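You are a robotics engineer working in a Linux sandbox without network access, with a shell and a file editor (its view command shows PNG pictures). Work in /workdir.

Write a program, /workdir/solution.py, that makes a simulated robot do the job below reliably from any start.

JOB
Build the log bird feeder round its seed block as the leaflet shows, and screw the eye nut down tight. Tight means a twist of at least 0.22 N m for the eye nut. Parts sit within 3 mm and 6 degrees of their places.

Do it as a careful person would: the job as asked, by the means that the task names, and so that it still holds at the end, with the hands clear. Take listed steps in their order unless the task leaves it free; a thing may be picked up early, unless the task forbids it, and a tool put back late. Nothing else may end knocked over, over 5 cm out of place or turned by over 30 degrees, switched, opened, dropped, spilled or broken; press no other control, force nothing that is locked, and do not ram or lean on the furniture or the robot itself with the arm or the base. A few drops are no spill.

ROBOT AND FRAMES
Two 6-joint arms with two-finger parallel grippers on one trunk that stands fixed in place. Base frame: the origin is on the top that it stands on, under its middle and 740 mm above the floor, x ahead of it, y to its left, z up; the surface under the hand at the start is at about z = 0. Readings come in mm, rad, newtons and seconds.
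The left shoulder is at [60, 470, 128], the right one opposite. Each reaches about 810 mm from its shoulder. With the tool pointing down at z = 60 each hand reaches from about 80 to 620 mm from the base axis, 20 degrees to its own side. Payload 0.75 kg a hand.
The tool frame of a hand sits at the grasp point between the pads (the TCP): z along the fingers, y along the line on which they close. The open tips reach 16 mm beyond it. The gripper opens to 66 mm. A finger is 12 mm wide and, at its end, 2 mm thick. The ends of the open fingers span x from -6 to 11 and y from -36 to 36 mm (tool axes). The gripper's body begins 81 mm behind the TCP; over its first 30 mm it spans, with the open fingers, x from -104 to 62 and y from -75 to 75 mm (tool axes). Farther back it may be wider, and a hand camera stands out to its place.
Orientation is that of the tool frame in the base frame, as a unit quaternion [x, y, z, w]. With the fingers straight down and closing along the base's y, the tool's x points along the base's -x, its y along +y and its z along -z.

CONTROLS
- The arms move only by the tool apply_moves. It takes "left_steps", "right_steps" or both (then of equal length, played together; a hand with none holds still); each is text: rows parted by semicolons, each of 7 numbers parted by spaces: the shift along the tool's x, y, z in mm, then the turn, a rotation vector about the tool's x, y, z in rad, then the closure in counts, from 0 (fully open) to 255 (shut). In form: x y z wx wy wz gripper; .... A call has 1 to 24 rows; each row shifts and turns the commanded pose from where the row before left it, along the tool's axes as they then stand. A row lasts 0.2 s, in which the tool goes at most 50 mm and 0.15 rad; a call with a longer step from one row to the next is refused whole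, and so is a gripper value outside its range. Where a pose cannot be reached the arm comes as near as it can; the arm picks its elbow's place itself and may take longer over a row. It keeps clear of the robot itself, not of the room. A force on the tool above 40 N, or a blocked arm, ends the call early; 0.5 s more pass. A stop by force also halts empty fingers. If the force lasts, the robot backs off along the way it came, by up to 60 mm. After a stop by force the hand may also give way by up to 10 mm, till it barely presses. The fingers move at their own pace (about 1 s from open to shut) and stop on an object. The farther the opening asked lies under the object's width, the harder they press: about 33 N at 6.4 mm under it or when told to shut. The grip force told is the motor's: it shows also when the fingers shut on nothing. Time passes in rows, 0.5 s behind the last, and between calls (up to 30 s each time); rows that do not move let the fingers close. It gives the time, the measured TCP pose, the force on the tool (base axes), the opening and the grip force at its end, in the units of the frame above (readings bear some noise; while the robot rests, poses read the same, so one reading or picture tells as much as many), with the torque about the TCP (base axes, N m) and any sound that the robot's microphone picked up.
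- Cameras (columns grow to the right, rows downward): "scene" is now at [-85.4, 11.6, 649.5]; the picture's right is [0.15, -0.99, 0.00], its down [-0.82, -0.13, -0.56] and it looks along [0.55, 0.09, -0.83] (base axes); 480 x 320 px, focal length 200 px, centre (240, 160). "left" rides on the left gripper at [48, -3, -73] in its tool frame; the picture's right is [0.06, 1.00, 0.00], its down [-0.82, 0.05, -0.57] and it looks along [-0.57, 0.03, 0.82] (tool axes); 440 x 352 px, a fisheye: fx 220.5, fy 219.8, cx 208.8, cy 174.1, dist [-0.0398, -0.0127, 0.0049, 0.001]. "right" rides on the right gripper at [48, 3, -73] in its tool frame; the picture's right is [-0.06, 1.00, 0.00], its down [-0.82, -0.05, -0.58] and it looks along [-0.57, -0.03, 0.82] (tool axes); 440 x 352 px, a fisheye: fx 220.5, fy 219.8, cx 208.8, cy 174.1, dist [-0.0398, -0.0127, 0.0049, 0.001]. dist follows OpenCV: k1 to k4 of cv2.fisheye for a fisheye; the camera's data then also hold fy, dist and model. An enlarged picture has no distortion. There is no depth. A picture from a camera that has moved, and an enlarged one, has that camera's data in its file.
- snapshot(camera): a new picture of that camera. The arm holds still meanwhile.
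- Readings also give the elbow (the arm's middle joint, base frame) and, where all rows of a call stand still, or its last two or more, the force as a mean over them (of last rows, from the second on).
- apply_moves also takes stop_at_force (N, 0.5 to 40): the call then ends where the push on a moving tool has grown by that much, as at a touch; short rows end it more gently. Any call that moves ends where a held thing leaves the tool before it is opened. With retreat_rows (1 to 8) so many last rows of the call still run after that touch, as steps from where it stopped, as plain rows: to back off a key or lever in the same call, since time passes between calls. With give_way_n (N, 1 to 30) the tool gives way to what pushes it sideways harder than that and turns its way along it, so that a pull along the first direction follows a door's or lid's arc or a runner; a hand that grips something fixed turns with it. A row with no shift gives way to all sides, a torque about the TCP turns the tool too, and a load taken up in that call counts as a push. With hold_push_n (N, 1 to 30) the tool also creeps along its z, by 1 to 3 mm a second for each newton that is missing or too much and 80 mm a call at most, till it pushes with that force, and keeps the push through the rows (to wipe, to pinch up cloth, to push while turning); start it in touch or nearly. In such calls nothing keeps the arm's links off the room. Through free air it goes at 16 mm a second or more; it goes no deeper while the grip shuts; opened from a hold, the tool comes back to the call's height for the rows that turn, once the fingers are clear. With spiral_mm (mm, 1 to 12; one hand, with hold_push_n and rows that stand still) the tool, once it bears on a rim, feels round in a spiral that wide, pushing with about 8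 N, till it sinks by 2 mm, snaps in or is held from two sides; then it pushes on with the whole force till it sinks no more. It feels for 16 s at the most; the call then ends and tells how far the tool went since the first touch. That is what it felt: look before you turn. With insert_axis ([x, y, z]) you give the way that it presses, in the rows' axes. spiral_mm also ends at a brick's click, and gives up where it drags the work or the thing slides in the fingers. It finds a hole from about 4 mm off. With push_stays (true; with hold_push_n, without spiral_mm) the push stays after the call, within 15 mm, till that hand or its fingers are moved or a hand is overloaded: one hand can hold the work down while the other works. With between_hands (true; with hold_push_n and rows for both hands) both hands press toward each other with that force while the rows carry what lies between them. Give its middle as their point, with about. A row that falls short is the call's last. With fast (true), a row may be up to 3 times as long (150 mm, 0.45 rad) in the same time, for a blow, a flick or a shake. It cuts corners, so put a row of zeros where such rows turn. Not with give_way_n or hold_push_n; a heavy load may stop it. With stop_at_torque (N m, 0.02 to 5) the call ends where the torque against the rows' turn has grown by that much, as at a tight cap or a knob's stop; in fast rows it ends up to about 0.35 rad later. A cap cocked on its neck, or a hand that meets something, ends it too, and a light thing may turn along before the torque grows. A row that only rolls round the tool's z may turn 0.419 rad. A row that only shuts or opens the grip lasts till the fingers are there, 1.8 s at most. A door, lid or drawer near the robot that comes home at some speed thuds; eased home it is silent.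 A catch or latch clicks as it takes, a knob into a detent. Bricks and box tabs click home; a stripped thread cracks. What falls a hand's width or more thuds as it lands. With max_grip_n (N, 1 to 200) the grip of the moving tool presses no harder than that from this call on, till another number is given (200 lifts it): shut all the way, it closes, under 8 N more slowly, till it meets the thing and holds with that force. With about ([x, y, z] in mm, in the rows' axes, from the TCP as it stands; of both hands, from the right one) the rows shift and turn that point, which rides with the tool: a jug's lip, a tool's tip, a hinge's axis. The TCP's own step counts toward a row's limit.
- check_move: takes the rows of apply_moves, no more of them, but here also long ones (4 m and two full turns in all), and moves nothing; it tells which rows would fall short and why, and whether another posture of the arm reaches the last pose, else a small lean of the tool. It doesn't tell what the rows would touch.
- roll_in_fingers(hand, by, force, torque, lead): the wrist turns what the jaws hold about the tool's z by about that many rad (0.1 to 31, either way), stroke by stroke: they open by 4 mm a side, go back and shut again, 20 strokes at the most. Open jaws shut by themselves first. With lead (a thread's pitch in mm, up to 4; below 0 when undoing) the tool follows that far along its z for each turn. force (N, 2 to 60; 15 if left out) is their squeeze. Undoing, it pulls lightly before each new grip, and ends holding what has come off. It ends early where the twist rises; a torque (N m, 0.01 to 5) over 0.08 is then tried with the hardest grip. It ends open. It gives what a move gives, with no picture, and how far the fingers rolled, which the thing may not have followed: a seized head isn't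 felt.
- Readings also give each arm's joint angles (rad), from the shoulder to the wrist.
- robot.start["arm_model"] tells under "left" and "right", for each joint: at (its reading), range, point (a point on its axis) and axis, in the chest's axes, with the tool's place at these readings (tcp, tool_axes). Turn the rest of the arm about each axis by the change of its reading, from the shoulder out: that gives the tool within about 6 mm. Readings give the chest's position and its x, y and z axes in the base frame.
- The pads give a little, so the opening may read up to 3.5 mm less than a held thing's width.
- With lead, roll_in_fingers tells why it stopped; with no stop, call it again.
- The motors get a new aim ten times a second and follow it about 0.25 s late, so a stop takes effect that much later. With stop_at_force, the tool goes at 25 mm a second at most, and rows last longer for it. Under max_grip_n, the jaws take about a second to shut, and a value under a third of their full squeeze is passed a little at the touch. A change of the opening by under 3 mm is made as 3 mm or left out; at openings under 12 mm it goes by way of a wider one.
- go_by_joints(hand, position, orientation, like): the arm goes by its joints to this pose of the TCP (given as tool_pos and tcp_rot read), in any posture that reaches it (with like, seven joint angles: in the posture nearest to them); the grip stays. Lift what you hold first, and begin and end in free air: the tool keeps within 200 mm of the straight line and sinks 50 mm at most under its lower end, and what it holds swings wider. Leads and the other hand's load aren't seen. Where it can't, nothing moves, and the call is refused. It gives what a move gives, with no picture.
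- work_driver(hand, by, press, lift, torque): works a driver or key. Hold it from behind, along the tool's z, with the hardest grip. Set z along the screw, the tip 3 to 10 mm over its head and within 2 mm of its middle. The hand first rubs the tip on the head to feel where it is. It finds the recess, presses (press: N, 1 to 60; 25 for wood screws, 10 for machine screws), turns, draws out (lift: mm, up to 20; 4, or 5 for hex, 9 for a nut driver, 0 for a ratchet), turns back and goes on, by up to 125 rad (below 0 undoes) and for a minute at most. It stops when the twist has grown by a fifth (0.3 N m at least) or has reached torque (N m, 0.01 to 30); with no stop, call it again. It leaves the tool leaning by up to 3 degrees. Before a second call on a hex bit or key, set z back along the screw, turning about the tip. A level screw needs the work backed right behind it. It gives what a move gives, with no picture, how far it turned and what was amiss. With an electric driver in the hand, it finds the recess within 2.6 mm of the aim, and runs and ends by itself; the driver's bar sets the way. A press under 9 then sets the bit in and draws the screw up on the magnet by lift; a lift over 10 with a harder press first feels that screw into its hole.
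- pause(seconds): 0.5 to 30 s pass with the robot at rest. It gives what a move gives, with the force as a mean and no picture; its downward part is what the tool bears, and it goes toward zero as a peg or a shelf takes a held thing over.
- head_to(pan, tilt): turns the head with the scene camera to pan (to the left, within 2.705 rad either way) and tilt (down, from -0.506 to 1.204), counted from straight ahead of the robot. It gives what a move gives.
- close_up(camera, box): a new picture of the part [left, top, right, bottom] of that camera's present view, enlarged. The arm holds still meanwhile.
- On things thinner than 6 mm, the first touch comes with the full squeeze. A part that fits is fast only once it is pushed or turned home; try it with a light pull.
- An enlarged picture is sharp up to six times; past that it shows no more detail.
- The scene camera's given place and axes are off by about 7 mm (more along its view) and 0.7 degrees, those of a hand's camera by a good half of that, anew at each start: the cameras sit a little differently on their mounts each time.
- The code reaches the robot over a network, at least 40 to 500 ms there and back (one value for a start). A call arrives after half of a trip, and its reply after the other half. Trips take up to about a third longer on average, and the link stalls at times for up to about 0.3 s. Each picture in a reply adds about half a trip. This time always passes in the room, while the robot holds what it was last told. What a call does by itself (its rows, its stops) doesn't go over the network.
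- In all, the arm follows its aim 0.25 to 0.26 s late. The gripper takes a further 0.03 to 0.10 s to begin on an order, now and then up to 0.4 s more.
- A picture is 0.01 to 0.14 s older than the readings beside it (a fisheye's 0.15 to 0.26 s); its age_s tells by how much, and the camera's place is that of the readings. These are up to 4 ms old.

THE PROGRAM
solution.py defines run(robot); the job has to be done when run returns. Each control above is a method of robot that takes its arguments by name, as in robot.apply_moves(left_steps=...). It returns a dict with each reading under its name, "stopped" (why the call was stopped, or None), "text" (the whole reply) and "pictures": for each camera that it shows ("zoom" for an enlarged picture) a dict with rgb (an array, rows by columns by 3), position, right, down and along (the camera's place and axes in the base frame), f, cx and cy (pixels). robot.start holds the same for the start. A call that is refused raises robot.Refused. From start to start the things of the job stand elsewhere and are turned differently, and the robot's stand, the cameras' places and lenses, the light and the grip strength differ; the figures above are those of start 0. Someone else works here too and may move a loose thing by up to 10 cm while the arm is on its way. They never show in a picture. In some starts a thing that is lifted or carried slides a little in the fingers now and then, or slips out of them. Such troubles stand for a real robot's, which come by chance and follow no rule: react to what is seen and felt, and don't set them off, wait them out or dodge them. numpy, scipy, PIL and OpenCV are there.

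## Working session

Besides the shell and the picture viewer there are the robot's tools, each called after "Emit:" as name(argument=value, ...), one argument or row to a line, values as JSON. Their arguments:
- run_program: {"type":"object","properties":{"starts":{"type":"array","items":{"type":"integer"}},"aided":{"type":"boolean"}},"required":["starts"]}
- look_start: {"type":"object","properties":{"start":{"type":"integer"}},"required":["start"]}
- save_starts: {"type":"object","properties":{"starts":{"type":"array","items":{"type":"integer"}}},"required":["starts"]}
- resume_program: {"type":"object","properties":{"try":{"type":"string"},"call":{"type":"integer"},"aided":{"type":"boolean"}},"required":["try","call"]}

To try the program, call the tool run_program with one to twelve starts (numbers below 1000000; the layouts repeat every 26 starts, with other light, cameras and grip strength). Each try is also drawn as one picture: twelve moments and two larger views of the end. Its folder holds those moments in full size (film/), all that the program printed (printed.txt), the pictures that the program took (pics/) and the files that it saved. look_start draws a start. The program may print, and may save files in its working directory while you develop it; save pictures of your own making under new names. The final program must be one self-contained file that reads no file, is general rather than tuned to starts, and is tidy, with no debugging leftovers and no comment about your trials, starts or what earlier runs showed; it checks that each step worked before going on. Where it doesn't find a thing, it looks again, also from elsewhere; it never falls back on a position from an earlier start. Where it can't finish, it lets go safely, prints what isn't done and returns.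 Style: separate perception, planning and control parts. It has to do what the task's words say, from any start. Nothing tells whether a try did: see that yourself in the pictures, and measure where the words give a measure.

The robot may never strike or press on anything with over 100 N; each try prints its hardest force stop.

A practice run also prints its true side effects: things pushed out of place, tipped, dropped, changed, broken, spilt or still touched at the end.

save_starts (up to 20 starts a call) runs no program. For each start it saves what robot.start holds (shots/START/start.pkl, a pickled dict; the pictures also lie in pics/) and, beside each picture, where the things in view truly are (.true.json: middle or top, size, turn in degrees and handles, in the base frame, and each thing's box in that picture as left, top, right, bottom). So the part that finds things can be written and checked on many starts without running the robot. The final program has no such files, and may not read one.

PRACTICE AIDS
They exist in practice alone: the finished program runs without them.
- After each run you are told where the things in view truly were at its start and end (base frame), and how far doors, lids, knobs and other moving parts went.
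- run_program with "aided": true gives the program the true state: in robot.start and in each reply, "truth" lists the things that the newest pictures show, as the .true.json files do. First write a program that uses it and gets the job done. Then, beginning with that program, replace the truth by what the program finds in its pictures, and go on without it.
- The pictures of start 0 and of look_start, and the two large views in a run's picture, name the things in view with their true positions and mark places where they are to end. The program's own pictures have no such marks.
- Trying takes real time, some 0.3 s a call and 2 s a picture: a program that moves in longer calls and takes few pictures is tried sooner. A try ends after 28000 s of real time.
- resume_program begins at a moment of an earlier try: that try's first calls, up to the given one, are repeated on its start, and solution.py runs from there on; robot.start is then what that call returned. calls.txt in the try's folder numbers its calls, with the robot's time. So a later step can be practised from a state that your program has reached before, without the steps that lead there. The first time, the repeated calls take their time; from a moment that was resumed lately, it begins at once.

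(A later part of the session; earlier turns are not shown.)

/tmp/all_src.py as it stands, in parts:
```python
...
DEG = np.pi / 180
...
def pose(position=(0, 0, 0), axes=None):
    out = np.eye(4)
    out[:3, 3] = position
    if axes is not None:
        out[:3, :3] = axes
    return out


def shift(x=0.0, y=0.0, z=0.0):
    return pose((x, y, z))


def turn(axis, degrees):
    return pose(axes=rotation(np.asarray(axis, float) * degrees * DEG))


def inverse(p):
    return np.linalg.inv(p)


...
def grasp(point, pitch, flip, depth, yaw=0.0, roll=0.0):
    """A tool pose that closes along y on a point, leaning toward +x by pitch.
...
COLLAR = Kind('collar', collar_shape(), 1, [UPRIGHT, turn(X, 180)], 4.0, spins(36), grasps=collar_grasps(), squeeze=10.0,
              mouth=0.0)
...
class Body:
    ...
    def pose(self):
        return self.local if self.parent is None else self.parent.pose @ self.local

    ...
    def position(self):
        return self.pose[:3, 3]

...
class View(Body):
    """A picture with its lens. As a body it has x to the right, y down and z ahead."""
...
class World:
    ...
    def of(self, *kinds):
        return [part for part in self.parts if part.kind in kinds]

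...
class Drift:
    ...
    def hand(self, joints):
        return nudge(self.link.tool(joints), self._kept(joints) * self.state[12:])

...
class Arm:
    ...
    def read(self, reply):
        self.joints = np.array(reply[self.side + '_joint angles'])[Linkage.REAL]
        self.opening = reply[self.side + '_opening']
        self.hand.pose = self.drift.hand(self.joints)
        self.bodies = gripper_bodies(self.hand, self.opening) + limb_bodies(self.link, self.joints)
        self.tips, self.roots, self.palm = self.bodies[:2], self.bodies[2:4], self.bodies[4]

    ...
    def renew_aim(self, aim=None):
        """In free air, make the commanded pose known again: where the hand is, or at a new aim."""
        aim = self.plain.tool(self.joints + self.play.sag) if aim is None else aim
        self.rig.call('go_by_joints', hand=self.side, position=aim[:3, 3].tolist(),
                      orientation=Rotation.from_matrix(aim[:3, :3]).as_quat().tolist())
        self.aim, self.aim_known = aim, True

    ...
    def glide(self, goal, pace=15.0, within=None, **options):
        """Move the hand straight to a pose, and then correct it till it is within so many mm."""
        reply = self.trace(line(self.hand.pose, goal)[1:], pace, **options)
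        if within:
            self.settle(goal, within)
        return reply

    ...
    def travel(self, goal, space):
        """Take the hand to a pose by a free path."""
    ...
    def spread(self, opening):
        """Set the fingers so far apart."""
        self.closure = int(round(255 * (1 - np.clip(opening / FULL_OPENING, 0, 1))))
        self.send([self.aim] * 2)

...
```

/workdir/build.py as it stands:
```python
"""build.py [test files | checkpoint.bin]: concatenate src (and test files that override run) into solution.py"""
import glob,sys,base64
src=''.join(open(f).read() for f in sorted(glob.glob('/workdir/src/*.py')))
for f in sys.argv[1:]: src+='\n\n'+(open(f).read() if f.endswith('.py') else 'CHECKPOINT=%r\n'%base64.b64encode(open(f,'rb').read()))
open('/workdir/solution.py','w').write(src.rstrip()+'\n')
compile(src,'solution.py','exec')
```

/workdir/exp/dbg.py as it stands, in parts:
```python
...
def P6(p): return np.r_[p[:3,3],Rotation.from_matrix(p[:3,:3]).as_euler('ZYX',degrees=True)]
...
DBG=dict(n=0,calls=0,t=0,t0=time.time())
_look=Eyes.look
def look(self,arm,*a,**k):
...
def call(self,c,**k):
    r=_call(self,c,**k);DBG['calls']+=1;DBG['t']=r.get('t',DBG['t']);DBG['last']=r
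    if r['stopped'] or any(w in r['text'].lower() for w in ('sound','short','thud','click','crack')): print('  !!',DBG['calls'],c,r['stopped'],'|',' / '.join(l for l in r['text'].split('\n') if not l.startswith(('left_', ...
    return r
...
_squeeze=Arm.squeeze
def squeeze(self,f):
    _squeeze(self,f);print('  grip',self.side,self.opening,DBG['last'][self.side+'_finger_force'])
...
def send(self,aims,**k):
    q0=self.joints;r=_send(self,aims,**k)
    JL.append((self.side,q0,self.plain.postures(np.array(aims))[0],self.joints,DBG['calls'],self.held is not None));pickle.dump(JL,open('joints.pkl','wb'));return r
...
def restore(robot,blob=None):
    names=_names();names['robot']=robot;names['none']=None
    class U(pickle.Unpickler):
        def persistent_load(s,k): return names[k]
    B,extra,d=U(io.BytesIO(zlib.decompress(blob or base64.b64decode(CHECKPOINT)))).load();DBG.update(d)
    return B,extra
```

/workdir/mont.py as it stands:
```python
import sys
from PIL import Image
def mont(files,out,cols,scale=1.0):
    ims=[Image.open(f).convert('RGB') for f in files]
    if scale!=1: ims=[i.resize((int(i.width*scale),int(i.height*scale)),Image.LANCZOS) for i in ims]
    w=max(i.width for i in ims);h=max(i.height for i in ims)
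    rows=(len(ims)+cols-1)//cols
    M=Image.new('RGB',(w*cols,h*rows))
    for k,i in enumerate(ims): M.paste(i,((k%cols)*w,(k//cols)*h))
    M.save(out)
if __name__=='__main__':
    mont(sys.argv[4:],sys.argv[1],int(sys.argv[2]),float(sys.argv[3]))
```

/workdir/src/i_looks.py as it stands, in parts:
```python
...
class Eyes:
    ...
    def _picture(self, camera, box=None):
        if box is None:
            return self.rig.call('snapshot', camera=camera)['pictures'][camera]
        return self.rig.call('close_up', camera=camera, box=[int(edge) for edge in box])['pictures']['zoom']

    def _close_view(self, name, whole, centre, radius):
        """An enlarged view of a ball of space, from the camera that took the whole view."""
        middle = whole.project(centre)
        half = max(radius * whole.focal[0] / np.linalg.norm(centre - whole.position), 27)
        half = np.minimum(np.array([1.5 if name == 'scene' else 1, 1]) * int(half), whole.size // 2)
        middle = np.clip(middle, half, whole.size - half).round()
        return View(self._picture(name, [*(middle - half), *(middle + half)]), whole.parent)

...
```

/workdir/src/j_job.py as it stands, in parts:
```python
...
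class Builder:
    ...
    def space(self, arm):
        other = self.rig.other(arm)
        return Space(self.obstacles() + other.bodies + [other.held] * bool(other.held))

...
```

View /workdir/m.png

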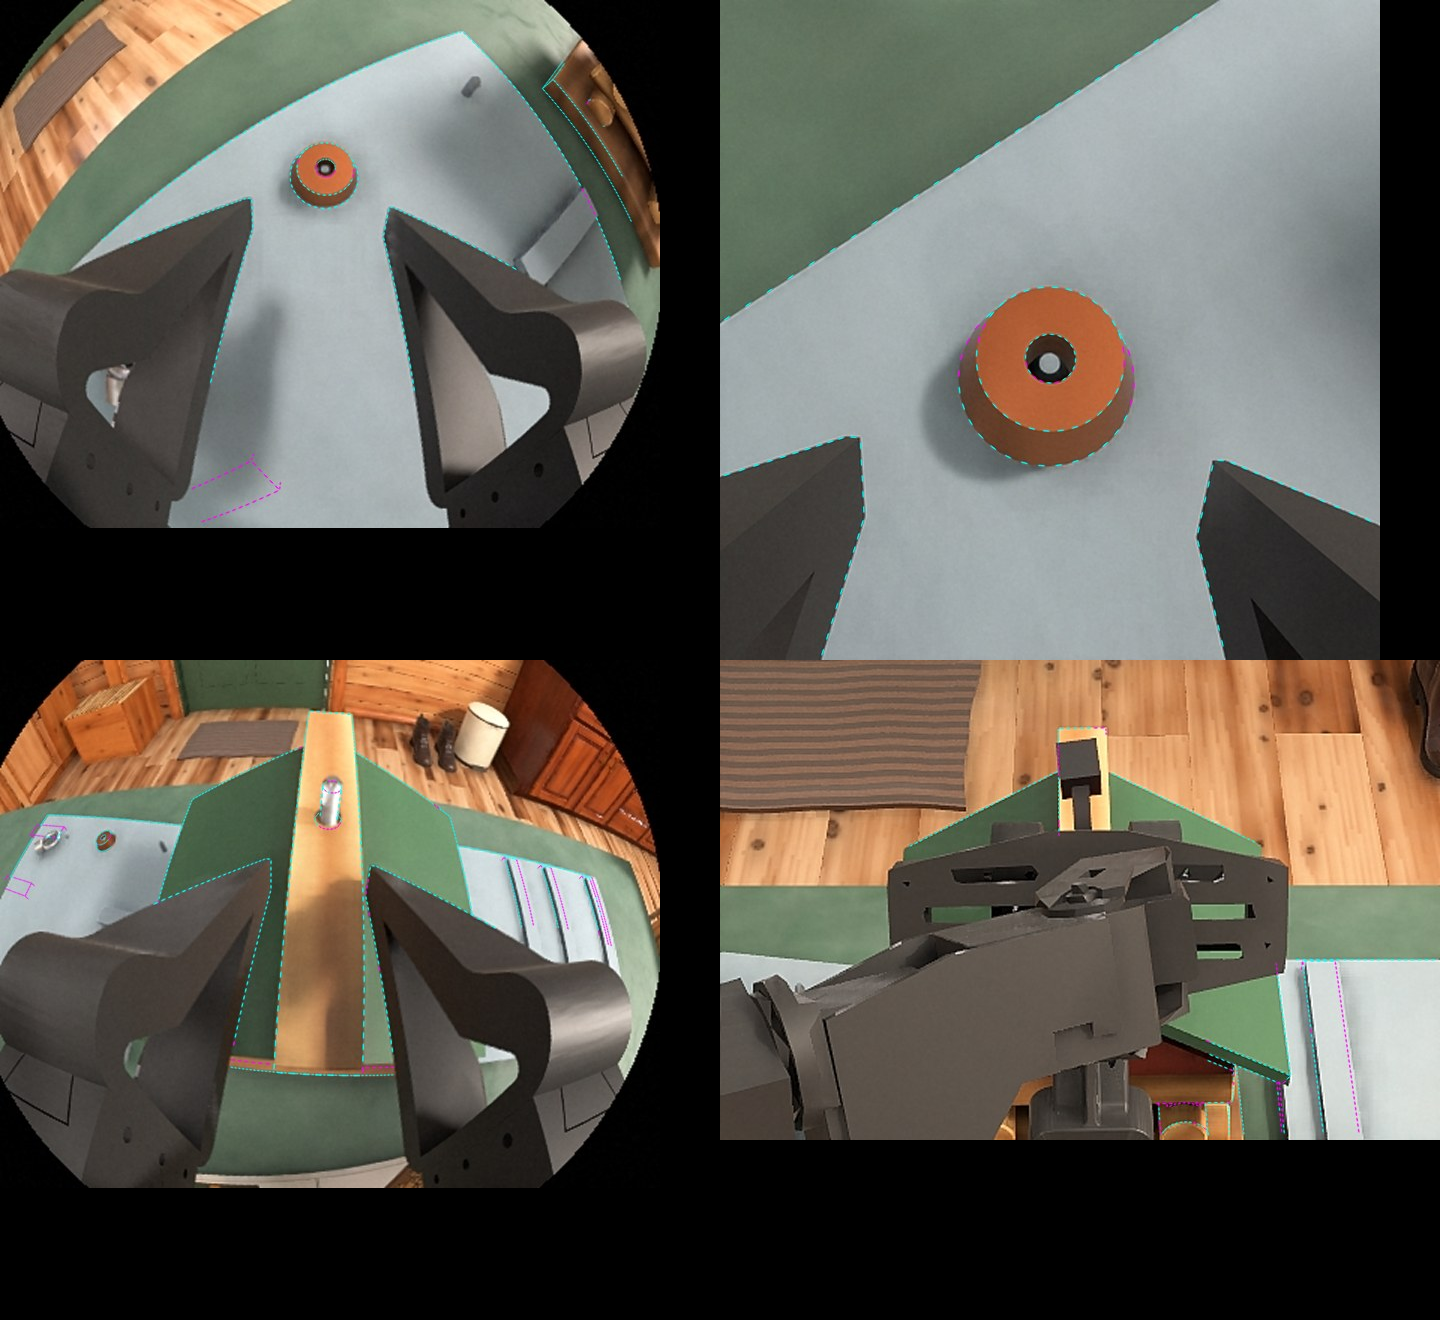

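```bash
cd /workdir; cat exp/tell.py; cat > exp/e9.py <<'EOF'
def shot(tag,B,arm,centre,name='copper collar'):
    whole=View(B.eyes._picture(arm.side),arm.camera)
    v=B.eyes._close_view(arm.side,whole,centre,30.);r=DBG['last']
    DBG['k']=DBG.get('k',0)+1
    cv2.imwrite('T%02d.jpg'%DBG['k'],v.rgb[:,:,::-1].astype(np.uint8))
    print('T',DBG['k'],'c',DBG['calls'],tag,'hand',P6(arm.hand.pose),'open',arm.opening,[(t['centre'],t['tilt']) for t in r.get('truth',[]) if t['name']==name])
def run(robot):
    B,todo=restore(robot)
    try:
        arm=B.rig.arms[0];part=B.world.of(COLLAR)[0]
        for pz,px,pitch,depth,force in ((7,0,40,3,10),(4,-1,40,3,10),(4,-1,40,3,30),(4,0,25,3,15),(4,0,25,3,5),(3,0,5,3,15)):
            print('TRY',pz,px,pitch,depth,force)
            home=pose(part.position)
            tool=turn(Z,-47+180)@grasp((px,0,pz),pitch,0,depth)
            arm.spread(40)
            arm.travel(home@tool@shift(z=-40),B.space(arm))
            B.eyes.look(arm,part,close=(part.position,45.));B.eyes.look(arm,part,close=(part.position,45.))
            home=pose(part.position)
            arm.glide(home@tool@shift(z=-14),within=2.0)
            arm.glide(home@tool,pace=5,free=False)
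            print('goal',P6(home@tool));shot('down',B,arm,part.position)
            arm.squeeze(force);shot('shut',B,arm,part.position)
            at=arm.hand.pose
            try:
                arm.glide(shift(z=5)@at,pace=3,free=False);shot('up5',B,arm,part.position+5*Z)
                arm.glide(at,pace=3,free=False)
            except Trouble as e: print(e)
            arm.spread(40)
            arm.glide(home@tool@shift(z=-40),free=False)
    except Exception: traceback.print_exc(file=__import__('sys').stdout)
EOF
python3 build.py exp/dbg.py runs/021_start12/cp_445.bin exp/e9.py; python3 - <<'EOF'
exec(open('/workdir/dev.py').read())
print(P6(turn(Z,-47+180)@grasp((0,0,7),40,0,3)))
print(P6(turn(Z,-47)@grasp((0,0,7),40,0,3)))
print(P6(turn(Z,-47)@grasp((0,0,7),40,180,3)))
print(P6(turn(Z,-47+180)@grasp((0,0,7),40,180,3)))
EOF
```

```text
def tell(tag,B,arm):
    r=B.rig.call('close_up',camera='scene',box=BOX);im=r['pictures']['zoom']['rgb']
    h=B.rig.call('close_up',camera=arm.side,box=[120,90,320,290])['pictures']['zoom']['rgb']
    DBG['truth']=B.rig.call('snapshot',camera=arm.side).get('truth',[]);DBG['k']=DBG.get('k',0)+1
    cv2.imwrite('T%02d.jpg'%DBG['k'],np.hstack([im,cv2.resize(h,(320,320))])[:,:,::-1])
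    print('T',DBG['k'],'c',DBG['calls'],tag,'hand',P6(arm.hand.pose),'open',arm.opening,[t for t in DBG.get('truth',[]) if 'nut' in t['name']])
[ -7.42   7.96  14.84 -47.   -40.   180.  ]
[  7.42  -7.96  14.84 133.   -40.   180.  ]
[  3.97  -4.26  19.08 -47.    40.   180.  ]
[ -3.97   4.26  19.08 133.    40.   180.  ]
```

Emit:
resume_program(
  try="021_start12",
  call=445,
  aided=true,
)

```text
start 12: the program ran to its end; ended at 900 s after 110 calls; force stops 0; side effects: none; picture: runs/022_start12/film.png
truly, at the start (base frame, mm): feeder floor middle [469.0, 0.0, 103.0], turned 91.0 degrees; notched log middle [598.0, -336.0, 26.0], turned 90.0 degrees; notched log middle [598.0, -184.0, 26.0], turned 90.0 degrees; notched log middle [554.0, -336.0, 26.0], turned 90.0 degrees; notched log middle [554.0, -184.0, 26.0], turned 90.0 degrees; notched log middle [510.0, -336.0, 26.0], turned 90.0 degrees; notched log middle [510.0, -184.0, 26.0], turned 90.0 degrees; notched log middle [466.0, -336.0, 26.0], turned 90.0 degrees; notched log middle [466.0, -184.0, 26.0], turned 90.0 degrees; notched log middle [422.0, -336.0, 26.0], turned 90.0 degrees; notched log middle [422.0, -184.0, 26.0], turned 90.0 degrees; seed block middle [586.0, 162.0, 49.0], turned 81.0 degrees; gable middle [452.0, 162.0, 46.0], turned 171.0 degrees; gable middle [458.0, 205.0, 46.0], turned 171.0 degrees; feeder roof middle [483.0, 341.0, 48.0], turned 81.0 degrees; copper collar middle [599.0, 251.0, 16.0], turned 81.0 degrees
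truly, at the end (base frame, mm): feeder floor middle [473.0, -1.0, 103.0], turned 91.0 degrees; notched log middle [472.0, 44.0, 99.0], turned -179.0 degrees; notched log middle [473.0, -46.0, 99.0], turned 1.0 degrees; notched log middle [428.0, -2.0, 83.0], turned 90.0 degrees; notched log middle [473.0, 44.0, 67.0], turned 1.0 degrees; notched log middle [428.0, -2.0, 51.0], turned 91.0 degrees; notched log middle [472.0, 44.0, 35.0], turned 1.0 degrees; notched log middle [473.0, -46.0, 35.0], turned -179.0 degrees; notched log middle [473.0, -45.0, 67.0], turned 1.0 degrees; gable middle [428.0, -2.0, 134.0], turned 91.0 degrees; feeder roof middle [474.0, -1.0, 151.0], turned 91.0 degrees; copper collar middle [601.0, 250.0, 16.0], turned 89.0 degrees; eye nut middle [602.0, 362.0, 18.0], turned 43.0 degrees; feeder roof board middle [516.0, 283.0, 13.0], turned 82.0 degrees; lamp battery middle [270.0, -720.0, 141.0], turned 94.0 degrees; battery charger middle [440.0, -780.0, 150.0], turned -90.0 degrees
d in row 4 (left hand): the held thing left the tool; the commanded pose is now the measured one
TRY 4 0 25 3 15
  L99 c504 l share 0.76 0.45 hand [-0.9  0.6 -0.1  0.2  0.1 -0. ] floor [-0.1 -0.5 -0. ]
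  L100 c506 l share 0.77 0.45 hand [ 0.1  0.   0.1  0.  -0.   0. ] floor [-0.2 -0.2 -0. ]
goal [614.2 254.8  25.9 -47.  -25.  180. ]
T 7 c 510 down hand [613.8 254.9  25.9 -47.1 -25.1 179.9] open 40.0 [([601.0, 250.0, 16.0], 0)]
  grip left 25.2 14.4
T 8 c 513 shut hand [614.7 252.4  26.2 -46.9 -25.3 179.8] open 25.2 [([600.0, 250.0, 16.0], 0)]
T 9 c 516 up5 hand [615.5 252.3  33.5 -47.  -25.5 179.7] open 21.1 [([600.0, 250.0, 16.0], 0)]
  !! 517 apply_moves stopped in row 1 (left hand): the held thing left the tool; the commanded pose is now the measured one | left joints allow a turn about the tool's z of: [5.585, -0.524] / stopped in row 1 (left hand): the held thing left the tool; the commanded pose is now the measured one
the left arm was stopped: stopped in row 1 (left hand): the held thing left the tool; the commanded pose is now the measured one
TRY 4 0 25 3 5
  L101 c524 l share 0.76 0.42 hand [-0.1 -0.4  0.2 -0.  -0.  -0.1] floor [-0.3  0.1  0.1]
  L102 c526 l share 0.76 0.43 hand [ 0.1 -0.2  0.2 -0.  -0.  -0. ] floor [-0.2 -0.   0. ]
goal [613.6 254.   25.8 -47.  -25.  180. ]
T 10 c 530 down hand [ 613.9  254.7   26.7  -47.   -25.1 -179.9] open 40.0 [([600.0, 250.0, 16.0], 0)]
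  grip left 26.3 5.3
T 11 c 533 shut hand [ 614.8  253.1   26.6  -47.2  -25.2 -179.8] open 26.3 [([601.0, 250.0, 16.0], 0)]
T 12 c 536 up5 hand [614.4 253.3  30.4 -47.3 -25.2 179.9] open 25.5 [([600.0, 250.0, 19.0], 0)]
TRY 3 0 5 3 15
  L103 c543 l share 0.85 0.78 hand [-0.9  0.6  0.6  0.2  0.1  0. ] floor [0. 0. 0.]
  L104 c545 l share 0.84 0.76 hand [ 0.1 -0.   0.   0.  -0.   0. ] floor [0. 0. 0.]
goal [616.7 251.4  26.9 -47.   -5.  180. ]
T 13 c 549 down hand [617.5 252.2  27.9 -46.9  -5.  179.9] open 39.6 [([601.0, 250.0, 16.0], 0)]
  grip left 25.9 12.9
T 14 c 552 shut hand [ 617.6  251.3   27.3  -47.1   -5.2 -180. ] open 25.9 [([601.0, 251.0, 16.0], 0)]
  !! 553 apply_moves stopped in row 4 (left hand): the held thing left the tool; the commanded pose is now the measured one | left joints allow a turn about the tool's z of: [5.76, -0.175] / stopped in row 4 (left hand): the held thing left the tool; the commanded pose is now the measured one
the left arm was stopped: stopped in row 4 (left hand): the held thing left the tool; the commanded pose is now the measured one
```

```bash
cd /workdir; cut -c1-170 runs/022_start12/printed.txt | head -30; python3 mont.py m.png 5 0.7 runs/022_start12/T*.jpg
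```

```text
TRY 7 0 40 3 10
  L93 c451 l share 0.87 0.84 hand [-0.7  0.1 -0.1  0.   0.1 -0.2] floor [ 1.2  0.8 -0.1]
  L94 c453 l share 0.87 0.85 hand [-0.1  0.2 -0.1  0.   0.   0. ] floor [ 0.4  0.1 -0. ]
goal [611.4 256.6  26.4 -47.  -40.  180. ]
T 1 c 459 down hand [610.7 255.   26.9 -47.1 -40.2 179.8] open 40.3 [([600.0, 251.0, 16.0], 0)]
  grip left 24.1 8.2
T 2 c 462 shut hand [612.5 254.2  27.2 -47.  -40.1 179.9] open 24.1 [([599.0, 250.0, 16.0], 0)]
  !! 463 apply_moves stopped in row 4 (left hand): the held thing left the tool; the commanded pose is now the measured one | left joints allow a turn about the tool's z 
the left arm was stopped: stopped in row 4 (left hand): the held thing left the tool; the commanded pose is now the measured one
TRY 4 -1 40 3 10
  L95 c470 l share 0.87 0.82 hand [ 0.7  0.1  0.6 -0.  -0.1  0.1] floor [ 0.4  0.2 -0. ]
  L96 c472 l share 0.87 0.83 hand [ 0.1  0.1  0.1  0.  -0.   0. ] floor [ 0.1 -0.1  0. ]
goal [612.5 254.9  22.9 -47.  -40.  180. ]
T 3 c 476 down hand [ 612.7  254.9   24.9  -47.5  -40.3 -179.6] open 40.0 [([600.0, 250.0, 16.0], 0)]
  grip left 25.9 8.0
T 4 c 479 shut hand [ 613.4  252.4   25.9  -47.7  -40.4 -179.5] open 25.9 [([599.0, 249.0, 16.0], 0)]
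  !! 480 apply_moves stopped in row 4 (left hand): the held thing left the tool; the commanded pose is now the measured one | left joints allow a turn about the tool's z 
the left arm was stopped: stopped in row 4 (left hand): the held thing left the tool; the commanded pose is now the measured one
TRY 4 -1 40 3 30
  L97 c487 l share 0.86 0.81 hand [-0.   0.2 -0.1  0.  -0.   0.1] floor [-0.1 -0.   0. ]
  L98 c489 l share 0.87 0.81 hand [ 0.2  0.   0.2 -0.  -0.   0. ] floor [0.  0.1 0. ]
goal [613.2 255.4  23.  -47.  -40.  180. ]
T 5 c 493 down hand [ 613.6  255.7   24.7  -47.2  -40.3 -179.8] open 40.0 [([601.0, 250.0, 16.0], 0)]
  grip left 24.8 30.6
T 6 c 496 shut hand [ 614.4  254.1   26.3  -47.1  -40.5 -179.8] open 24.8 [([601.0, 250.0, 16.0], 0)]
  !! 497 apply_moves stopped in row 4 (left hand): the held thing left the tool; the commanded pose is now the measured one | left joints allow a turn about the tool's z 
the left arm was stopped: stopped in row 4 (left hand): the held thing left the tool; the commanded pose is now the measured one
TRY 4 0 25 3 15
  L99 c504 l share 0.76 0.45 hand [-0.9  0.6 -0.1  0.2  0.1 -0. ] floor [-0.1 -0.5 -0. ]
  L100 c506 l share 0.77 0.45 hand [ 0.1  0.   0.1  0.  -0.   0. ] floor [-0.2 -0.2 -0. ]
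```

View /workdir/m.png

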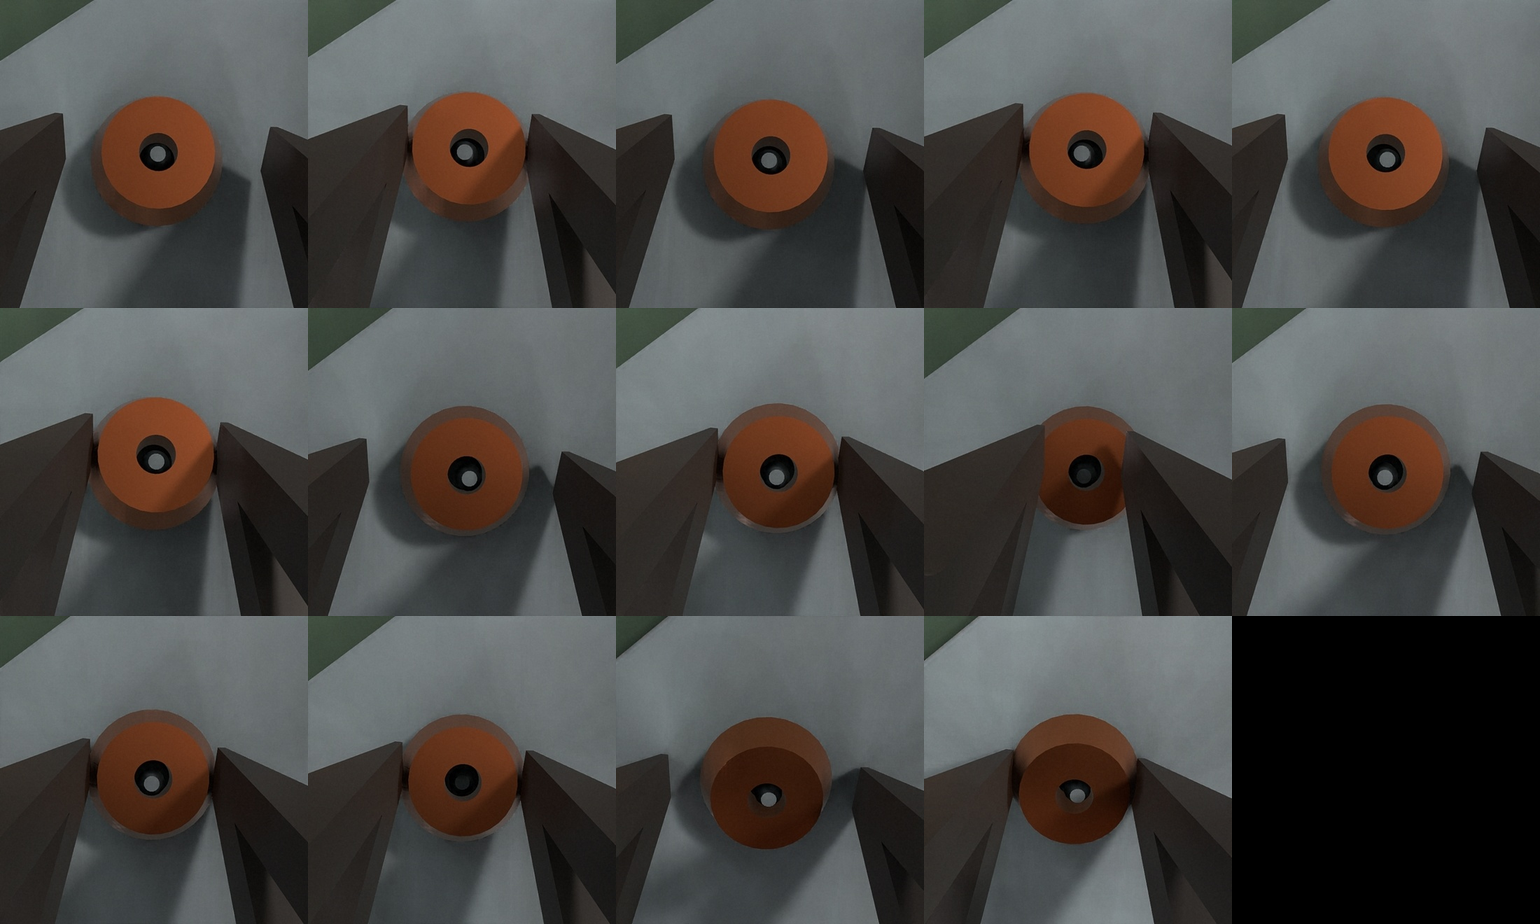

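```bash
cd /workdir; python3 - <<'EOF'
s=open('exp/e9.py').read()
s=s.replace("((7,0,40,3,10),(4,-1,40,3,10),(4,-1,40,3,30),(4,0,25,3,15),(4,0,25,3,5),(3,0,5,3,15))","((4,0,25,3,1),(4,0,25,3,2),(4,0,25,3,3),(4,0,25,3,5),(4,0,40,3,2),(4,3,40,3,2),(4,0,10,3,2))")
s=s.replace("""                arm.glide(at,pace=3,free=False)
""","""                rec=[]
                for _ in range(8):
                    r=B.rig.call('pause',seconds=3);rec.append((round(r['t']),arm.opening,r['left_finger_force']))
                    if arm.opening<21: break
                print(rec);shot('held',B,arm,part.position+5*Z)
                arm.glide(at,pace=3,free=False)
""").replace("shot('down',B,arm,part.position)","").replace("print('goal',P6(home@tool));","")
s=s.replace("B.eyes.look(arm,part,close=(part.position,45.));B.eyes.look(arm,part,close=(part.position,45.))","B.eyes.look(arm,part,close=(part.position,45.))")
open('exp/e9.py','w').write(s)
EOF
python3 build.py exp/dbg.py runs/021_start12/cp_445.bin exp/e9.py
```

```text
(no output)
```

Emit:
resume_program(
  try="021_start12",
  call=445,
  aided=true,
)

```text
start 12: the program ran to its end; ended at 975 s after 133 calls; force stops 0; side effects: none; picture: runs/023_start12/film.png
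truly, at the start (base frame, mm): feeder floor middle [469.0, 0.0, 103.0], turned 91.0 degrees; notched log middle [598.0, -336.0, 26.0], turned 90.0 degrees; notched log middle [598.0, -184.0, 26.0], turned 90.0 degrees; notched log middle [554.0, -336.0, 26.0], turned 90.0 degrees; notched log middle [554.0, -184.0, 26.0], turned 90.0 degrees; notched log middle [510.0, -336.0, 26.0], turned 90.0 degrees; notched log middle [510.0, -184.0, 26.0], turned 90.0 degrees; notched log middle [466.0, -336.0, 26.0], turned 90.0 degrees; notched log middle [466.0, -184.0, 26.0], turned 90.0 degrees; notched log middle [422.0, -336.0, 26.0], turned 90.0 degrees; notched log middle [422.0, -184.0, 26.0], turned 90.0 degrees; seed block middle [586.0, 162.0, 49.0], turned 81.0 degrees; gable middle [452.0, 162.0, 46.0], turned 171.0 degrees; gable middle [458.0, 205.0, 46.0], turned 171.0 degrees; feeder roof middle [483.0, 341.0, 48.0], turned 81.0 degrees; copper collar middle [599.0, 251.0, 16.0], turned 81.0 degrees
truly, at the end (base frame, mm): feeder floor middle [473.0, -1.0, 103.0], turned 91.0 degrees; notched log middle [472.0, 44.0, 99.0], turned -179.0 degrees; notched log middle [473.0, -46.0, 99.0], turned 1.0 degrees; notched log middle [428.0, -2.0, 83.0], turned 90.0 degrees; notched log middle [473.0, 44.0, 67.0], turned 1.0 degrees; notched log middle [428.0, -2.0, 51.0], turned 91.0 degrees; notched log middle [472.0, 44.0, 35.0], turned 1.0 degrees; notched log middle [473.0, -46.0, 35.0], turned -179.0 degrees; notched log middle [473.0, -45.0, 67.0], turned 1.0 degrees; gable middle [428.0, -2.0, 134.0], turned 91.0 degrees; feeder roof middle [474.0, -1.0, 151.0], turned 91.0 degrees; copper collar middle [603.0, 250.0, 16.0], turned 81.0 degrees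; eye nut middle [603.0, 361.0, 18.0], turned 43.0 degrees; feeder roof board middle [517.0, 283.0, 13.0], turned 82.0 degrees; lamp battery middle [270.0, -720.0, 141.0], turned 94.0 degrees; battery charger middle [440.0, -780.0, 150.0], turned -90.0 degrees
 in row 1 (left hand): the held thing left the tool; the commanded pose is now the measured one | left joints allow a turn about the tool's z of: [5.585, -0.524] / stopped in row 1 (left hand): the held thing left the tool; the commanded pose is now the measured one
the left arm was stopped: stopped in row 1 (left hand): the held thing left the tool; the commanded pose is now the measured one
TRY 4 0 40 3 2
  L97 c524 l share 0.88 0.82 hand [-0.8 -0.2 -0.  -0.   0.  -0.2] floor [-0.7  0.6  0.2]
  grip left 26.6 2.8
T 9 c 529 shut hand [ 614.   255.1   24.8  -47.   -40.4 -179.9] open 26.6 [([602.0, 250.0, 16.0], 0)]
T 10 c 532 up5 hand [ 613.7  255.    30.2  -47.1  -40.3 -180. ] open 22.9 [([602.0, 250.0, 16.0], 0)]
[(902, 22.6, 1.0), (906, 0.0, 24.2)]
T 11 c 536 held hand [ 615.3  254.6   35.2  -47.2  -40.8 -179.6] open 0.0 [([602.0, 250.0, 16.0], 0)]
  !! 537 apply_moves stopped in row 1 (left hand): the held thing left the tool; the commanded pose is now the measured one | left joints allow a turn about the tool's z of: [5.061, -1.047] / stopped in row 1 (left hand): the held thing left the tool; the commanded pose is now the measured one
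the left arm was stopped: stopped in row 1 (left hand): the held thing left the tool; the commanded pose is now the measured one
TRY 4 3 40 3 2
  L98 c544 l share 0.87 0.82 hand [-0.8  0.1 -0.5 -0.   0.1 -0. ] floor [ 0.1  0.2 -0. ]
  grip left 25.5 3.3
T 12 c 549 shut hand [ 611.8  256.1   24.7  -47.2  -40.3 -179.8] open 25.5 [([602.0, 249.0, 16.0], 0)]
  !! 550 apply_moves stopped in row 4 (left hand): the held thing left the tool; the commanded pose is now the measured one | left joints allow a turn about the tool's z of: [5.061, -1.047] / stopped in row 4 (left hand): the held thing left the tool; the commanded pose is now the measured one
the left arm was stopped: stopped in row 4 (left hand): the held thing left the tool; the commanded pose is now the measured one
TRY 4 0 10 3 2
  L99 c557 l share 0.83 0.62 hand [-1.7  0.7  0.9  0.2  0.1 -0.1] floor [0. 0. 0.]
  grip left 27.0 3.6
T 13 c 562 shut hand [616.5 252.   27.  -46.8 -10.1 180. ] open 27.0 [([602.0, 251.0, 16.0], 0)]
T 14 c 565 up5 hand [616.9 251.8  31.6 -46.8 -10.  179.9] open 27.0 [([602.0, 251.0, 20.0], 0)]
[(943, 27.0, 3.3), (946, 27.0, 2.6), (950, 27.0, 3.2), (954, 27.0, 3.5), (957, 27.0, 2.4), (961, 27.0, 2.6), (964, 27.0, 3.2), (968, 27.0, 3.0)]
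T 15 c 575 held hand [ 619.2  250.9   40.8  -46.9  -10.9 -179.7] open 27.0 [([605.0, 249.0, 29.0], 1)]
```

```bash
cd /workdir; cut -c1-190 runs/023_start12/printed.txt | grep -v "^  L\|the left arm"
```

```text
TRY 4 0 25 3 1
  grip left 25.9 2.6
T 1 c 462 shut hand [613.8 253.2  27.4 -47.3 -25.1 180. ] open 25.9 [([600.0, 250.0, 16.0], 0)]
  !! 463 apply_moves stopped in row 4 (left hand): the held thing left the tool; the commanded pose is now the measured one | left joints allow a turn about the tool's z of: [5.585, -0.524] 
TRY 4 0 25 3 2
  grip left 26.6 2.5
T 2 c 476 shut hand [ 614.2  252.5   26.6  -47.4  -25.2 -179.8] open 26.6 [([600.0, 249.0, 16.0], 0)]
T 3 c 479 up5 hand [614.2 254.1  31.8 -47.4 -25.1 180. ] open 22.6 [([600.0, 250.0, 16.0], 0)]
[(836, 22.2, 1.7), (839, 0.0, 17.9)]
T 4 c 483 held hand [ 616.2  253.1   37.2  -47.7  -25.6 -179.4] open 0.0 [([601.0, 250.0, 16.0], 0)]
  !! 484 apply_moves stopped in row 1 (left hand): the held thing left the tool; the commanded pose is now the measured one | left joints allow a turn about the tool's z of: [5.585, -0.524] 
TRY 4 0 25 3 3
  grip left 25.9 3.0
T 5 c 496 shut hand [ 615.4  254.    27.9  -47.1  -25.4 -179.6] open 25.9 [([601.0, 250.0, 16.0], 0)]
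  !! 497 apply_moves stopped in row 4 (left hand): the held thing left the tool; the commanded pose is now the measured one | left joints allow a turn about the tool's z of: [5.585, -0.524] 
TRY 4 0 25 3 5
  grip left 25.9 5.5
T 6 c 509 shut hand [ 615.4  254.4   27.1  -47.1  -25.3 -179.9] open 25.9 [([601.0, 250.0, 16.0], 0)]
T 7 c 512 up5 hand [614.3 254.5  31.  -47.2 -25.2 179.8] open 23.3 [([601.0, 250.0, 16.0], 1)]
[(877, 21.5, 3.5), (881, 0.0, 0.0)]
T 8 c 516 held hand [ 617.2  255.1   37.   -47.2  -25.8 -179.4] open 0.0 [([602.0, 250.0, 16.0], 0)]
  !! 517 apply_moves stopped in row 1 (left hand): the held thing left the tool; the commanded pose is now the measured one | left joints allow a turn about the tool's z of: [5.585, -0.524] 
TRY 4 0 40 3 2
  grip left 26.6 2.8
T 9 c 529 shut hand [ 614.   255.1   24.8  -47.   -40.4 -179.9] open 26.6 [([602.0, 250.0, 16.0], 0)]
T 10 c 532 up5 hand [ 613.7  255.    30.2  -47.1  -40.3 -180. ] open 22.9 [([602.0, 250.0, 16.0], 0)]
[(902, 22.6, 1.0), (906, 0.0, 24.2)]
T 11 c 536 held hand [ 615.3  254.6   35.2  -47.2  -40.8 -179.6] open 0.0 [([602.0, 250.0, 16.0], 0)]
  !! 537 apply_moves stopped in row 1 (left hand): the held thing left the tool; the commanded pose is now the measured one | left joints allow a turn about the tool's z of: [5.061, -1.047] 
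TRY 4 3 40 3 2
  grip left 25.5 3.3
T 12 c 549 shut hand [ 611.8  256.1   24.7  -47.2  -40.3 -179.8] open 25.5 [([602.0, 249.0, 16.0], 0)]
  !! 550 apply_moves stopped in row 4 (left hand): the held thing left the tool; the commanded pose is now the measured one | left joints allow a turn about the tool's z of: [5.061, -1.047] 
TRY 4 0 10 3 2
  grip left 27.0 3.6
T 13 c 562 shut hand [616.5 252.   27.  -46.8 -10.1 180. ] open 27.0 [([602.0, 251.0, 16.0], 0)]
T 14 c 565 up5 hand [616.9 251.8  31.6 -46.8 -10.  179.9] open 27.0 [([602.0, 251.0, 20.0], 0)]
[(943, 27.0, 3.3), (946, 27.0, 2.6), (950, 27.0, 3.2), (954, 27.0, 3.5), (957, 27.0, 2.4), (961, 27.0, 2.6), (964, 27.0, 3.2), (968, 27.0, 3.0)]
T 15 c 575 held hand [ 619.2  250.9   40.8  -46.9  -10.9 -179.7] open 27.0 [([605.0, 249.0, 29.0], 1)]
```

```bash
cd /workdir; cat > exp/e10.py <<'EOF'
def run(robot):
    B,todo=restore(robot);res=[]
    try:
        arm=B.rig.arms[0];part=B.world.of(COLLAR)[0]
        for pitch in (0,10,20,30,40):
          for press,force in ((1,4),(5,4),(5,12),(12,12),(12,25)):
            tool=turn(Z,-47+180)@shift(x=0 if pitch==0 else -3.5)@grasp((0,0,5.05*np.sin(pitch*DEG)),pitch,0,0)
            arm.spread(36)
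            home=pose(part.position)
            if press==1:
                arm.travel(home@tool@shift(z=-30),B.space(arm))
            else: arm.glide(home@tool@shift(z=-30),free=False)
            if not arm.aim_known: arm.renew_aim()
            _look(B.eyes,arm,part,close=(part.position,45.) if press==1 else None)
            home=pose(part.position)
            arm.glide(shift(z=6)@home@tool,within=1.2)
            arm.glide(shift(z=-press)@home@tool,pace=4,free=False)
            z0=arm.hand.position[2]-(home@tool)[2,3]
            _squeeze(arm,force);o0=arm.opening;at=arm.hand.pose;z1=at[2,3]-(home@tool)[2,3];o=[]
            try:
                arm.glide(shift(z=5)@at,pace=3,free=False);o.append(arm.opening)
                for d in (4,6,4): arm.glide(shift(z=d)@at,pace=3,free=False);o.append(arm.opening)
                arm.glide(shift(z=1)@at,pace=3,free=False)
            except Trouble as e: o.append('lost')
            res.append(f'R pitch {pitch} press {press} F {force} z {z0:.1f} {z1:.1f} open {o0} {o}')
            arm.spread(36)
    except Exception: traceback.print_exc(file=__import__('sys').stdout)
    print('\n'.join(res))
EOF
python3 build.py exp/dbg.py runs/021_start12/cp_445.bin exp/e10.py
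```

```text
(no output)
```

Emit:
resume_program(
  try="021_start12",
  call=445,
)

```text
start 12: the program ran to its end; ended at 1182 s after 278 calls; force stops 0; side effects: none; picture: runs/024_start12/film.png
truly, at the start (base frame, mm): feeder floor middle [469.0, 0.0, 103.0], turned 91.0 degrees; notched log middle [598.0, -336.0, 26.0], turned 90.0 degrees; notched log middle [598.0, -184.0, 26.0], turned 90.0 degrees; notched log middle [554.0, -336.0, 26.0], turned 90.0 degrees; notched log middle [554.0, -184.0, 26.0], turned 90.0 degrees; notched log middle [510.0, -336.0, 26.0], turned 90.0 degrees; notched log middle [510.0, -184.0, 26.0], turned 90.0 degrees; notched log middle [466.0, -336.0, 26.0], turned 90.0 degrees; notched log middle [466.0, -184.0, 26.0], turned 90.0 degrees; notched log middle [422.0, -336.0, 26.0], turned 90.0 degrees; notched log middle [422.0, -184.0, 26.0], turned 90.0 degrees; seed block middle [586.0, 162.0, 49.0], turned 81.0 degrees; gable middle [452.0, 162.0, 46.0], turned 171.0 degrees; gable middle [458.0, 205.0, 46.0], turned 171.0 degrees; feeder roof middle [483.0, 341.0, 48.0], turned 81.0 degrees; copper collar middle [599.0, 251.0, 16.0], turned 81.0 degrees
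truly, at the end (base frame, mm): feeder floor middle [473.0, -1.0, 103.0], turned 91.0 degrees; notched log middle [472.0, 44.0, 99.0], turned -179.0 degrees; notched log middle [473.0, -46.0, 99.0], turned 1.0 degrees; notched log middle [428.0, -2.0, 83.0], turned 90.0 degrees; notched log middle [473.0, 44.0, 67.0], turned 1.0 degrees; notched log middle [428.0, -2.0, 51.0], turned 91.0 degrees; notched log middle [518.0, 0.0, 51.0], turned 90.0 degrees; notched log middle [472.0, 44.0, 35.0], turned 1.0 degrees; notched log middle [473.0, -46.0, 35.0], turned -179.0 degrees; notched log middle [473.0, -45.0, 67.0], turned 1.0 degrees; gable middle [428.0, -2.0, 134.0], turned 91.0 degrees; feeder roof middle [474.0, -1.0, 151.0], turned 91.0 degrees; copper collar middle [597.0, 257.0, 16.0], turned 127.0 degrees; eye nut middle [599.0, 367.0, 18.0], turned 43.0 degrees; feeder roof board middle [513.0, 288.0, 13.0], turned 82.0 degrees; lamp battery middle [270.0, -720.0, 141.0], turned 94.0 degrees
a turn about the tool's z of: [5.411, -0.524] / stopped in row 4 (left hand): the held thing left the tool; the commanded pose is now the measured one
  !! 691 apply_moves stopped in row 4 (left hand): the held thing left the tool; the commanded pose is now the measured one | left joints allow a turn about the tool's z of: [5.061, -1.047] / stopped in row 4 (left hand): the held thing left the tool; the commanded pose is now the measured one
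  !! 713 apply_moves stopped in row 4 (left hand): the held thing left the tool; the commanded pose is now the measured one | left joints allow a turn about the tool's z of: [5.061, -1.047] / stopped in row 4 (left hand): the held thing left the tool; the commanded pose is now the measured one
  !! 722 apply_moves stopped in row 4 (left hand): the held thing left the tool; the commanded pose is now the measured one | left joints allow a turn about the tool's z of: [5.061, -1.047] / stopped in row 4 (left hand): the held thing left the tool; the commanded pose is now the measured one
R pitch 0 press 1 F 4 z 3.2 1.4 open 25.2 ['lost']
R pitch 0 press 5 F 4 z -0.9 -1.1 open 26.6 [26.6, 26.6, 26.6, 26.6]
R pitch 0 press 5 F 12 z -0.1 -0.1 open 26.3 ['lost']
R pitch 0 press 12 F 12 z 0.1 0.0 open 26.3 ['lost']
R pitch 0 press 12 F 25 z -0.5 -0.0 open 25.9 ['lost']
R pitch 10 press 1 F 4 z 0.9 0.9 open 26.3 [26.3, 25.9, 25.9, 25.9]
R pitch 10 press 5 F 4 z 0.2 1.0 open 26.3 ['lost']
R pitch 10 press 5 F 12 z 0.3 0.4 open 26.3 ['lost']
R pitch 10 press 12 F 12 z 0.2 -0.8 open 26.3 ['lost']
R pitch 10 press 12 F 25 z 0.6 0.8 open 25.5 ['lost']
R pitch 20 press 1 F 4 z -0.5 -0.9 open 25.9 [25.5, 25.5, 25.2, 25.2]
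R pitch 20 press 5 F 4 z 0.1 0.1 open 26.3 ['lost']
R pitch 20 press 5 F 12 z 0.7 -0.1 open 25.9 [21.5, 'lost']
R pitch 20 press 12 F 12 z -1.0 -0.3 open 23.7 ['lost']
R pitch 20 press 12 F 25 z -0.5 -0.2 open 23.3 ['lost']
R pitch 30 press 1 F 4 z -0.1 1.5 open 25.5 [25.5, 25.5, 25.5, 25.5]
R pitch 30 press 5 F 4 z -0.2 0.1 open 27.0 [27.0, 27.0, 27.0, 24.1]
R pitch 30 press 5 F 12 z -0.4 -0.3 open 26.3 ['lost']
R pitch 30 press 12 F 12 z 0.6 -0.1 open 24.1 ['lost']
R pitch 30 press 12 F 25 z -0.3 0.0 open 23.7 ['lost']
R pitch 40 press 1 F 4 z -0.0 -0.3 open 26.3 [25.9, 25.9, 25.5, 25.5]
R pitch 40 press 5 F 4 z -1.0 -0.0 open 26.3 ['lost']
R pitch 40 press 5 F 12 z 0.5 0.8 open 25.9 [25.2, 25.2, 25.2, 25.2]
R pitch 40 press 12 F 12 z 1.1 0.5 open 23.7 ['lost']
R pitch 40 press 12 F 25 z -0.4 -0.2 open 23.3 ['lost']
```

```bash
cd /workdir; cat > exp/e10.py <<'EOF'
def run(robot):
    B,todo=restore(robot);res=[]
    def tr():
        r=B.rig.call('snapshot',camera='left');return [(t['centre'][2],t['tilt']) for t in r.get('truth',[]) if t['name']=='copper collar']
    try:
        arm=B.rig.arms[0];part=B.world.of(COLLAR)[0];first=True
        for rep in range(2):
          for pitch,press,force,roll,pace in ((30,1,4,0,3),(30,1,4,0,30),(30,0,4,0,30),(30,-1,4,0,30),(30,1,4,6,30),(30,1,4,-6,30),(30,1,7,0,30),(30,1,14,0,30)):
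            tool=turn(Z,-47+180)@shift(x=-4,z=14*abs(np.sin(roll*DEG)))@grasp((0,0,5.05*np.sin(pitch*DEG)),pitch,0,0,roll=roll)
            arm.spread(36)
            home=pose(part.position)
            if first: arm.travel(home@tool@shift(z=-30),B.space(arm))
            else: arm.glide(home@tool@shift(z=-30),free=False)
            if not arm.aim_known: arm.renew_aim()
            _look(B.eyes,arm,part,close=(part.position,45.));first=False
            home=pose(part.position)
            arm.glide(shift(z=5)@home@tool,within=1.0)
            arm.glide(shift(z=-press)@home@tool,pace=4,free=False)
            e=(inverse(home@turn(Z,133))@arm.hand.pose)[:3,3]-(turn(Z,-133)@tool)[:3,3]
            _squeeze(arm,force);o0=arm.opening;at=arm.hand.pose;o=[]
            try:
                arm.glide(shift(z=9)@at,pace=pace,free=False);o.append((arm.opening,tr()))
                for f in (4,4,8,8,15,15,30):
                    arm.send([arm.aim]*15,max_grip_n=f);o.append(arm.opening)
                    if arm.opening<21 or DBG['last']['stopped']: break
                o.append(tr())
                arm.glide(shift(z=1)@at,pace=3,free=False)
            except Trouble as e_: o.append('lost')
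            res.append(f'R press {press} F {force} roll {roll} pace {pace} err {e} open {o0} {o}')
            arm.spread(36)
    except Exception: traceback.print_exc(file=__import__('sys').stdout)
    print('\n'.join(res))
EOF
python3 build.py exp/dbg.py runs/021_start12/cp_445.bin exp/e10.py
```

```text
(no output)
```

Emit:
resume_program(
  try="021_start12",
  call=445,
  aided=true,
)

```text
start 12: the program ran to its end; ended at 1113 s after 222 calls; force stops 0; side effects: none; picture: runs/025_start12/film.png
truly, at the start (base frame, mm): feeder floor middle [469.0, 0.0, 103.0], turned 91.0 degrees; notched log middle [598.0, -336.0, 26.0], turned 90.0 degrees; notched log middle [598.0, -184.0, 26.0], turned 90.0 degrees; notched log middle [554.0, -336.0, 26.0], turned 90.0 degrees; notched log middle [554.0, -184.0, 26.0], turned 90.0 degrees; notched log middle [510.0, -336.0, 26.0], turned 90.0 degrees; notched log middle [510.0, -184.0, 26.0], turned 90.0 degrees; notched log middle [466.0, -336.0, 26.0], turned 90.0 degrees; notched log middle [466.0, -184.0, 26.0], turned 90.0 degrees; notched log middle [422.0, -336.0, 26.0], turned 90.0 degrees; notched log middle [422.0, -184.0, 26.0], turned 90.0 degrees; seed block middle [586.0, 162.0, 49.0], turned 81.0 degrees; gable middle [452.0, 162.0, 46.0], turned 171.0 degrees; gable middle [458.0, 205.0, 46.0], turned 171.0 degrees; feeder roof middle [483.0, 341.0, 48.0], turned 81.0 degrees; copper collar middle [599.0, 251.0, 16.0], turned 81.0 degrees
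truly, at the end (base frame, mm): feeder floor middle [473.0, -1.0, 103.0], turned 91.0 degrees; notched log middle [472.0, 44.0, 99.0], turned -179.0 degrees; notched log middle [473.0, -46.0, 99.0], turned 1.0 degrees; notched log middle [428.0, -2.0, 83.0], turned 90.0 degrees; notched log middle [473.0, 44.0, 67.0], turned 1.0 degrees; notched log middle [428.0, -2.0, 51.0], turned 91.0 degrees; notched log middle [472.0, 44.0, 35.0], turned 1.0 degrees; notched log middle [473.0, -46.0, 35.0], turned -179.0 degrees; notched log middle [473.0, -45.0, 67.0], turned 1.0 degrees; gable middle [428.0, -2.0, 134.0], turned 91.0 degrees; feeder roof middle [474.0, -1.0, 151.0], turned 91.0 degrees; copper collar middle [601.0, 251.0, 16.0], turned 119.0 degrees; eye nut middle [601.0, 362.0, 18.0], turned 42.0 degrees; feeder roof board middle [515.0, 284.0, 13.0], turned 82.0 degrees; lamp battery middle [270.0, -720.0, 141.0], turned 94.0 degrees; battery charger middle [440.0, -780.0, 150.0], turned -90.0 degrees
pose is now the measured one | left joints allow a turn about the tool's z of: [5.411, -0.524] / stopped in row 3 (left hand): the held thing left the tool; the commanded pose is now the measured one
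  !! 644 apply_moves stopped in row 4 (left hand): the held thing left the tool; the commanded pose is now the measured one | left joints allow a turn about the tool's z of: [5.585, -0.524] / stopped in row 4 (left hand): the held thing left the tool; the commanded pose is now the measured one
  !! 656 apply_moves stopped in row 3 (left hand): the held thing left the tool; the commanded pose is now the measured one | left joints allow a turn about the tool's z of: [5.411, -0.524] / stopped in row 3 (left hand): the held thing left the tool; the commanded pose is now the measured one
  !! 666 apply_moves stopped in row 3 (left hand): the held thing left the tool; the commanded pose is now the measured one | left joints allow a turn about the tool's z of: [5.411, -0.524] / stopped in row 3 (left hand): the held thing left the tool; the commanded pose is now the measured one
R press 1 F 4 roll 0 pace 3 err [-0.1 -0.1  0.3] open 26.3 [(26.3, [(25.0, 1)]), 26.3, 26.3, 2.6, [(16.0, 0)]]
R press 1 F 4 roll 0 pace 30 err [0.2 1.  0.3] open 26.3 [(25.5, [(23.0, 4)]), 25.5, 25.5, 6.3, [(16.0, 0)]]
R press 0 F 4 roll 0 pace 30 err [-0.1 -0.5  1.2] open 25.5 [(25.2, [(24.0, 0)]), 25.2, 25.2, 5.2, [(16.0, 0)]]
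R press -1 F 4 roll 0 pace 30 err [ 1.5 -1.1 -0.4] open 26.3 ['lost']
R press 1 F 4 roll 6 pace 30 err [-0.6 -1.5  0.7] open 25.5 ['lost']
R press 1 F 4 roll -6 pace 30 err [ 0.7  0.5 -0.2] open 25.5 ['lost']
R press 1 F 7 roll 0 pace 30 err [-0.2 -0.8  0.1] open 25.9 [(25.9, [(23.0, 0)]), 25.9, 25.9, 25.9, 25.9, 0.0, [(16.0, 0)]]
R press 1 F 14 roll 0 pace 30 err [ 0.4 -0.  -0.6] open 25.5 ['lost']
R press 1 F 4 roll 0 pace 3 err [ 0.2  0.  -1.2] open 26.3 [(26.3, [(23.0, 1)]), 26.3, 26.3, 0.0, [(16.0, 0)]]
R press 1 F 4 roll 0 pace 30 err [ 0.4 -0.8  0.1] open 26.6 ['lost']
R press 0 F 4 roll 0 pace 30 err [ 0.9  0.3 -0.5] open 26.3 ['lost']
R press -1 F 4 roll 0 pace 30 err [0.6 0.3 1.3] open 25.9 [(25.9, [(25.0, 0)]), 25.9, 25.9, 0.0, [(16.0, 0)]]
R press 1 F 4 roll 6 pace 30 err [ 0.8 -1.3 -0.5] open 25.5 ['lost']
R press 1 F 4 roll -6 pace 30 err [-0.2  1.   1.4] open 25.5 [(24.4, [(25.0, 4)]), 24.4, 24.4, 1.1, [(16.0, 0)]]
R press 1 F 7 roll 0 pace 30 err [-0.  -0.  -0.6] open 25.9 ['lost']
R press 1 F 14 roll 0 pace 30 err [ 0.7 -0.4  0.4] open 25.5 ['lost']
```

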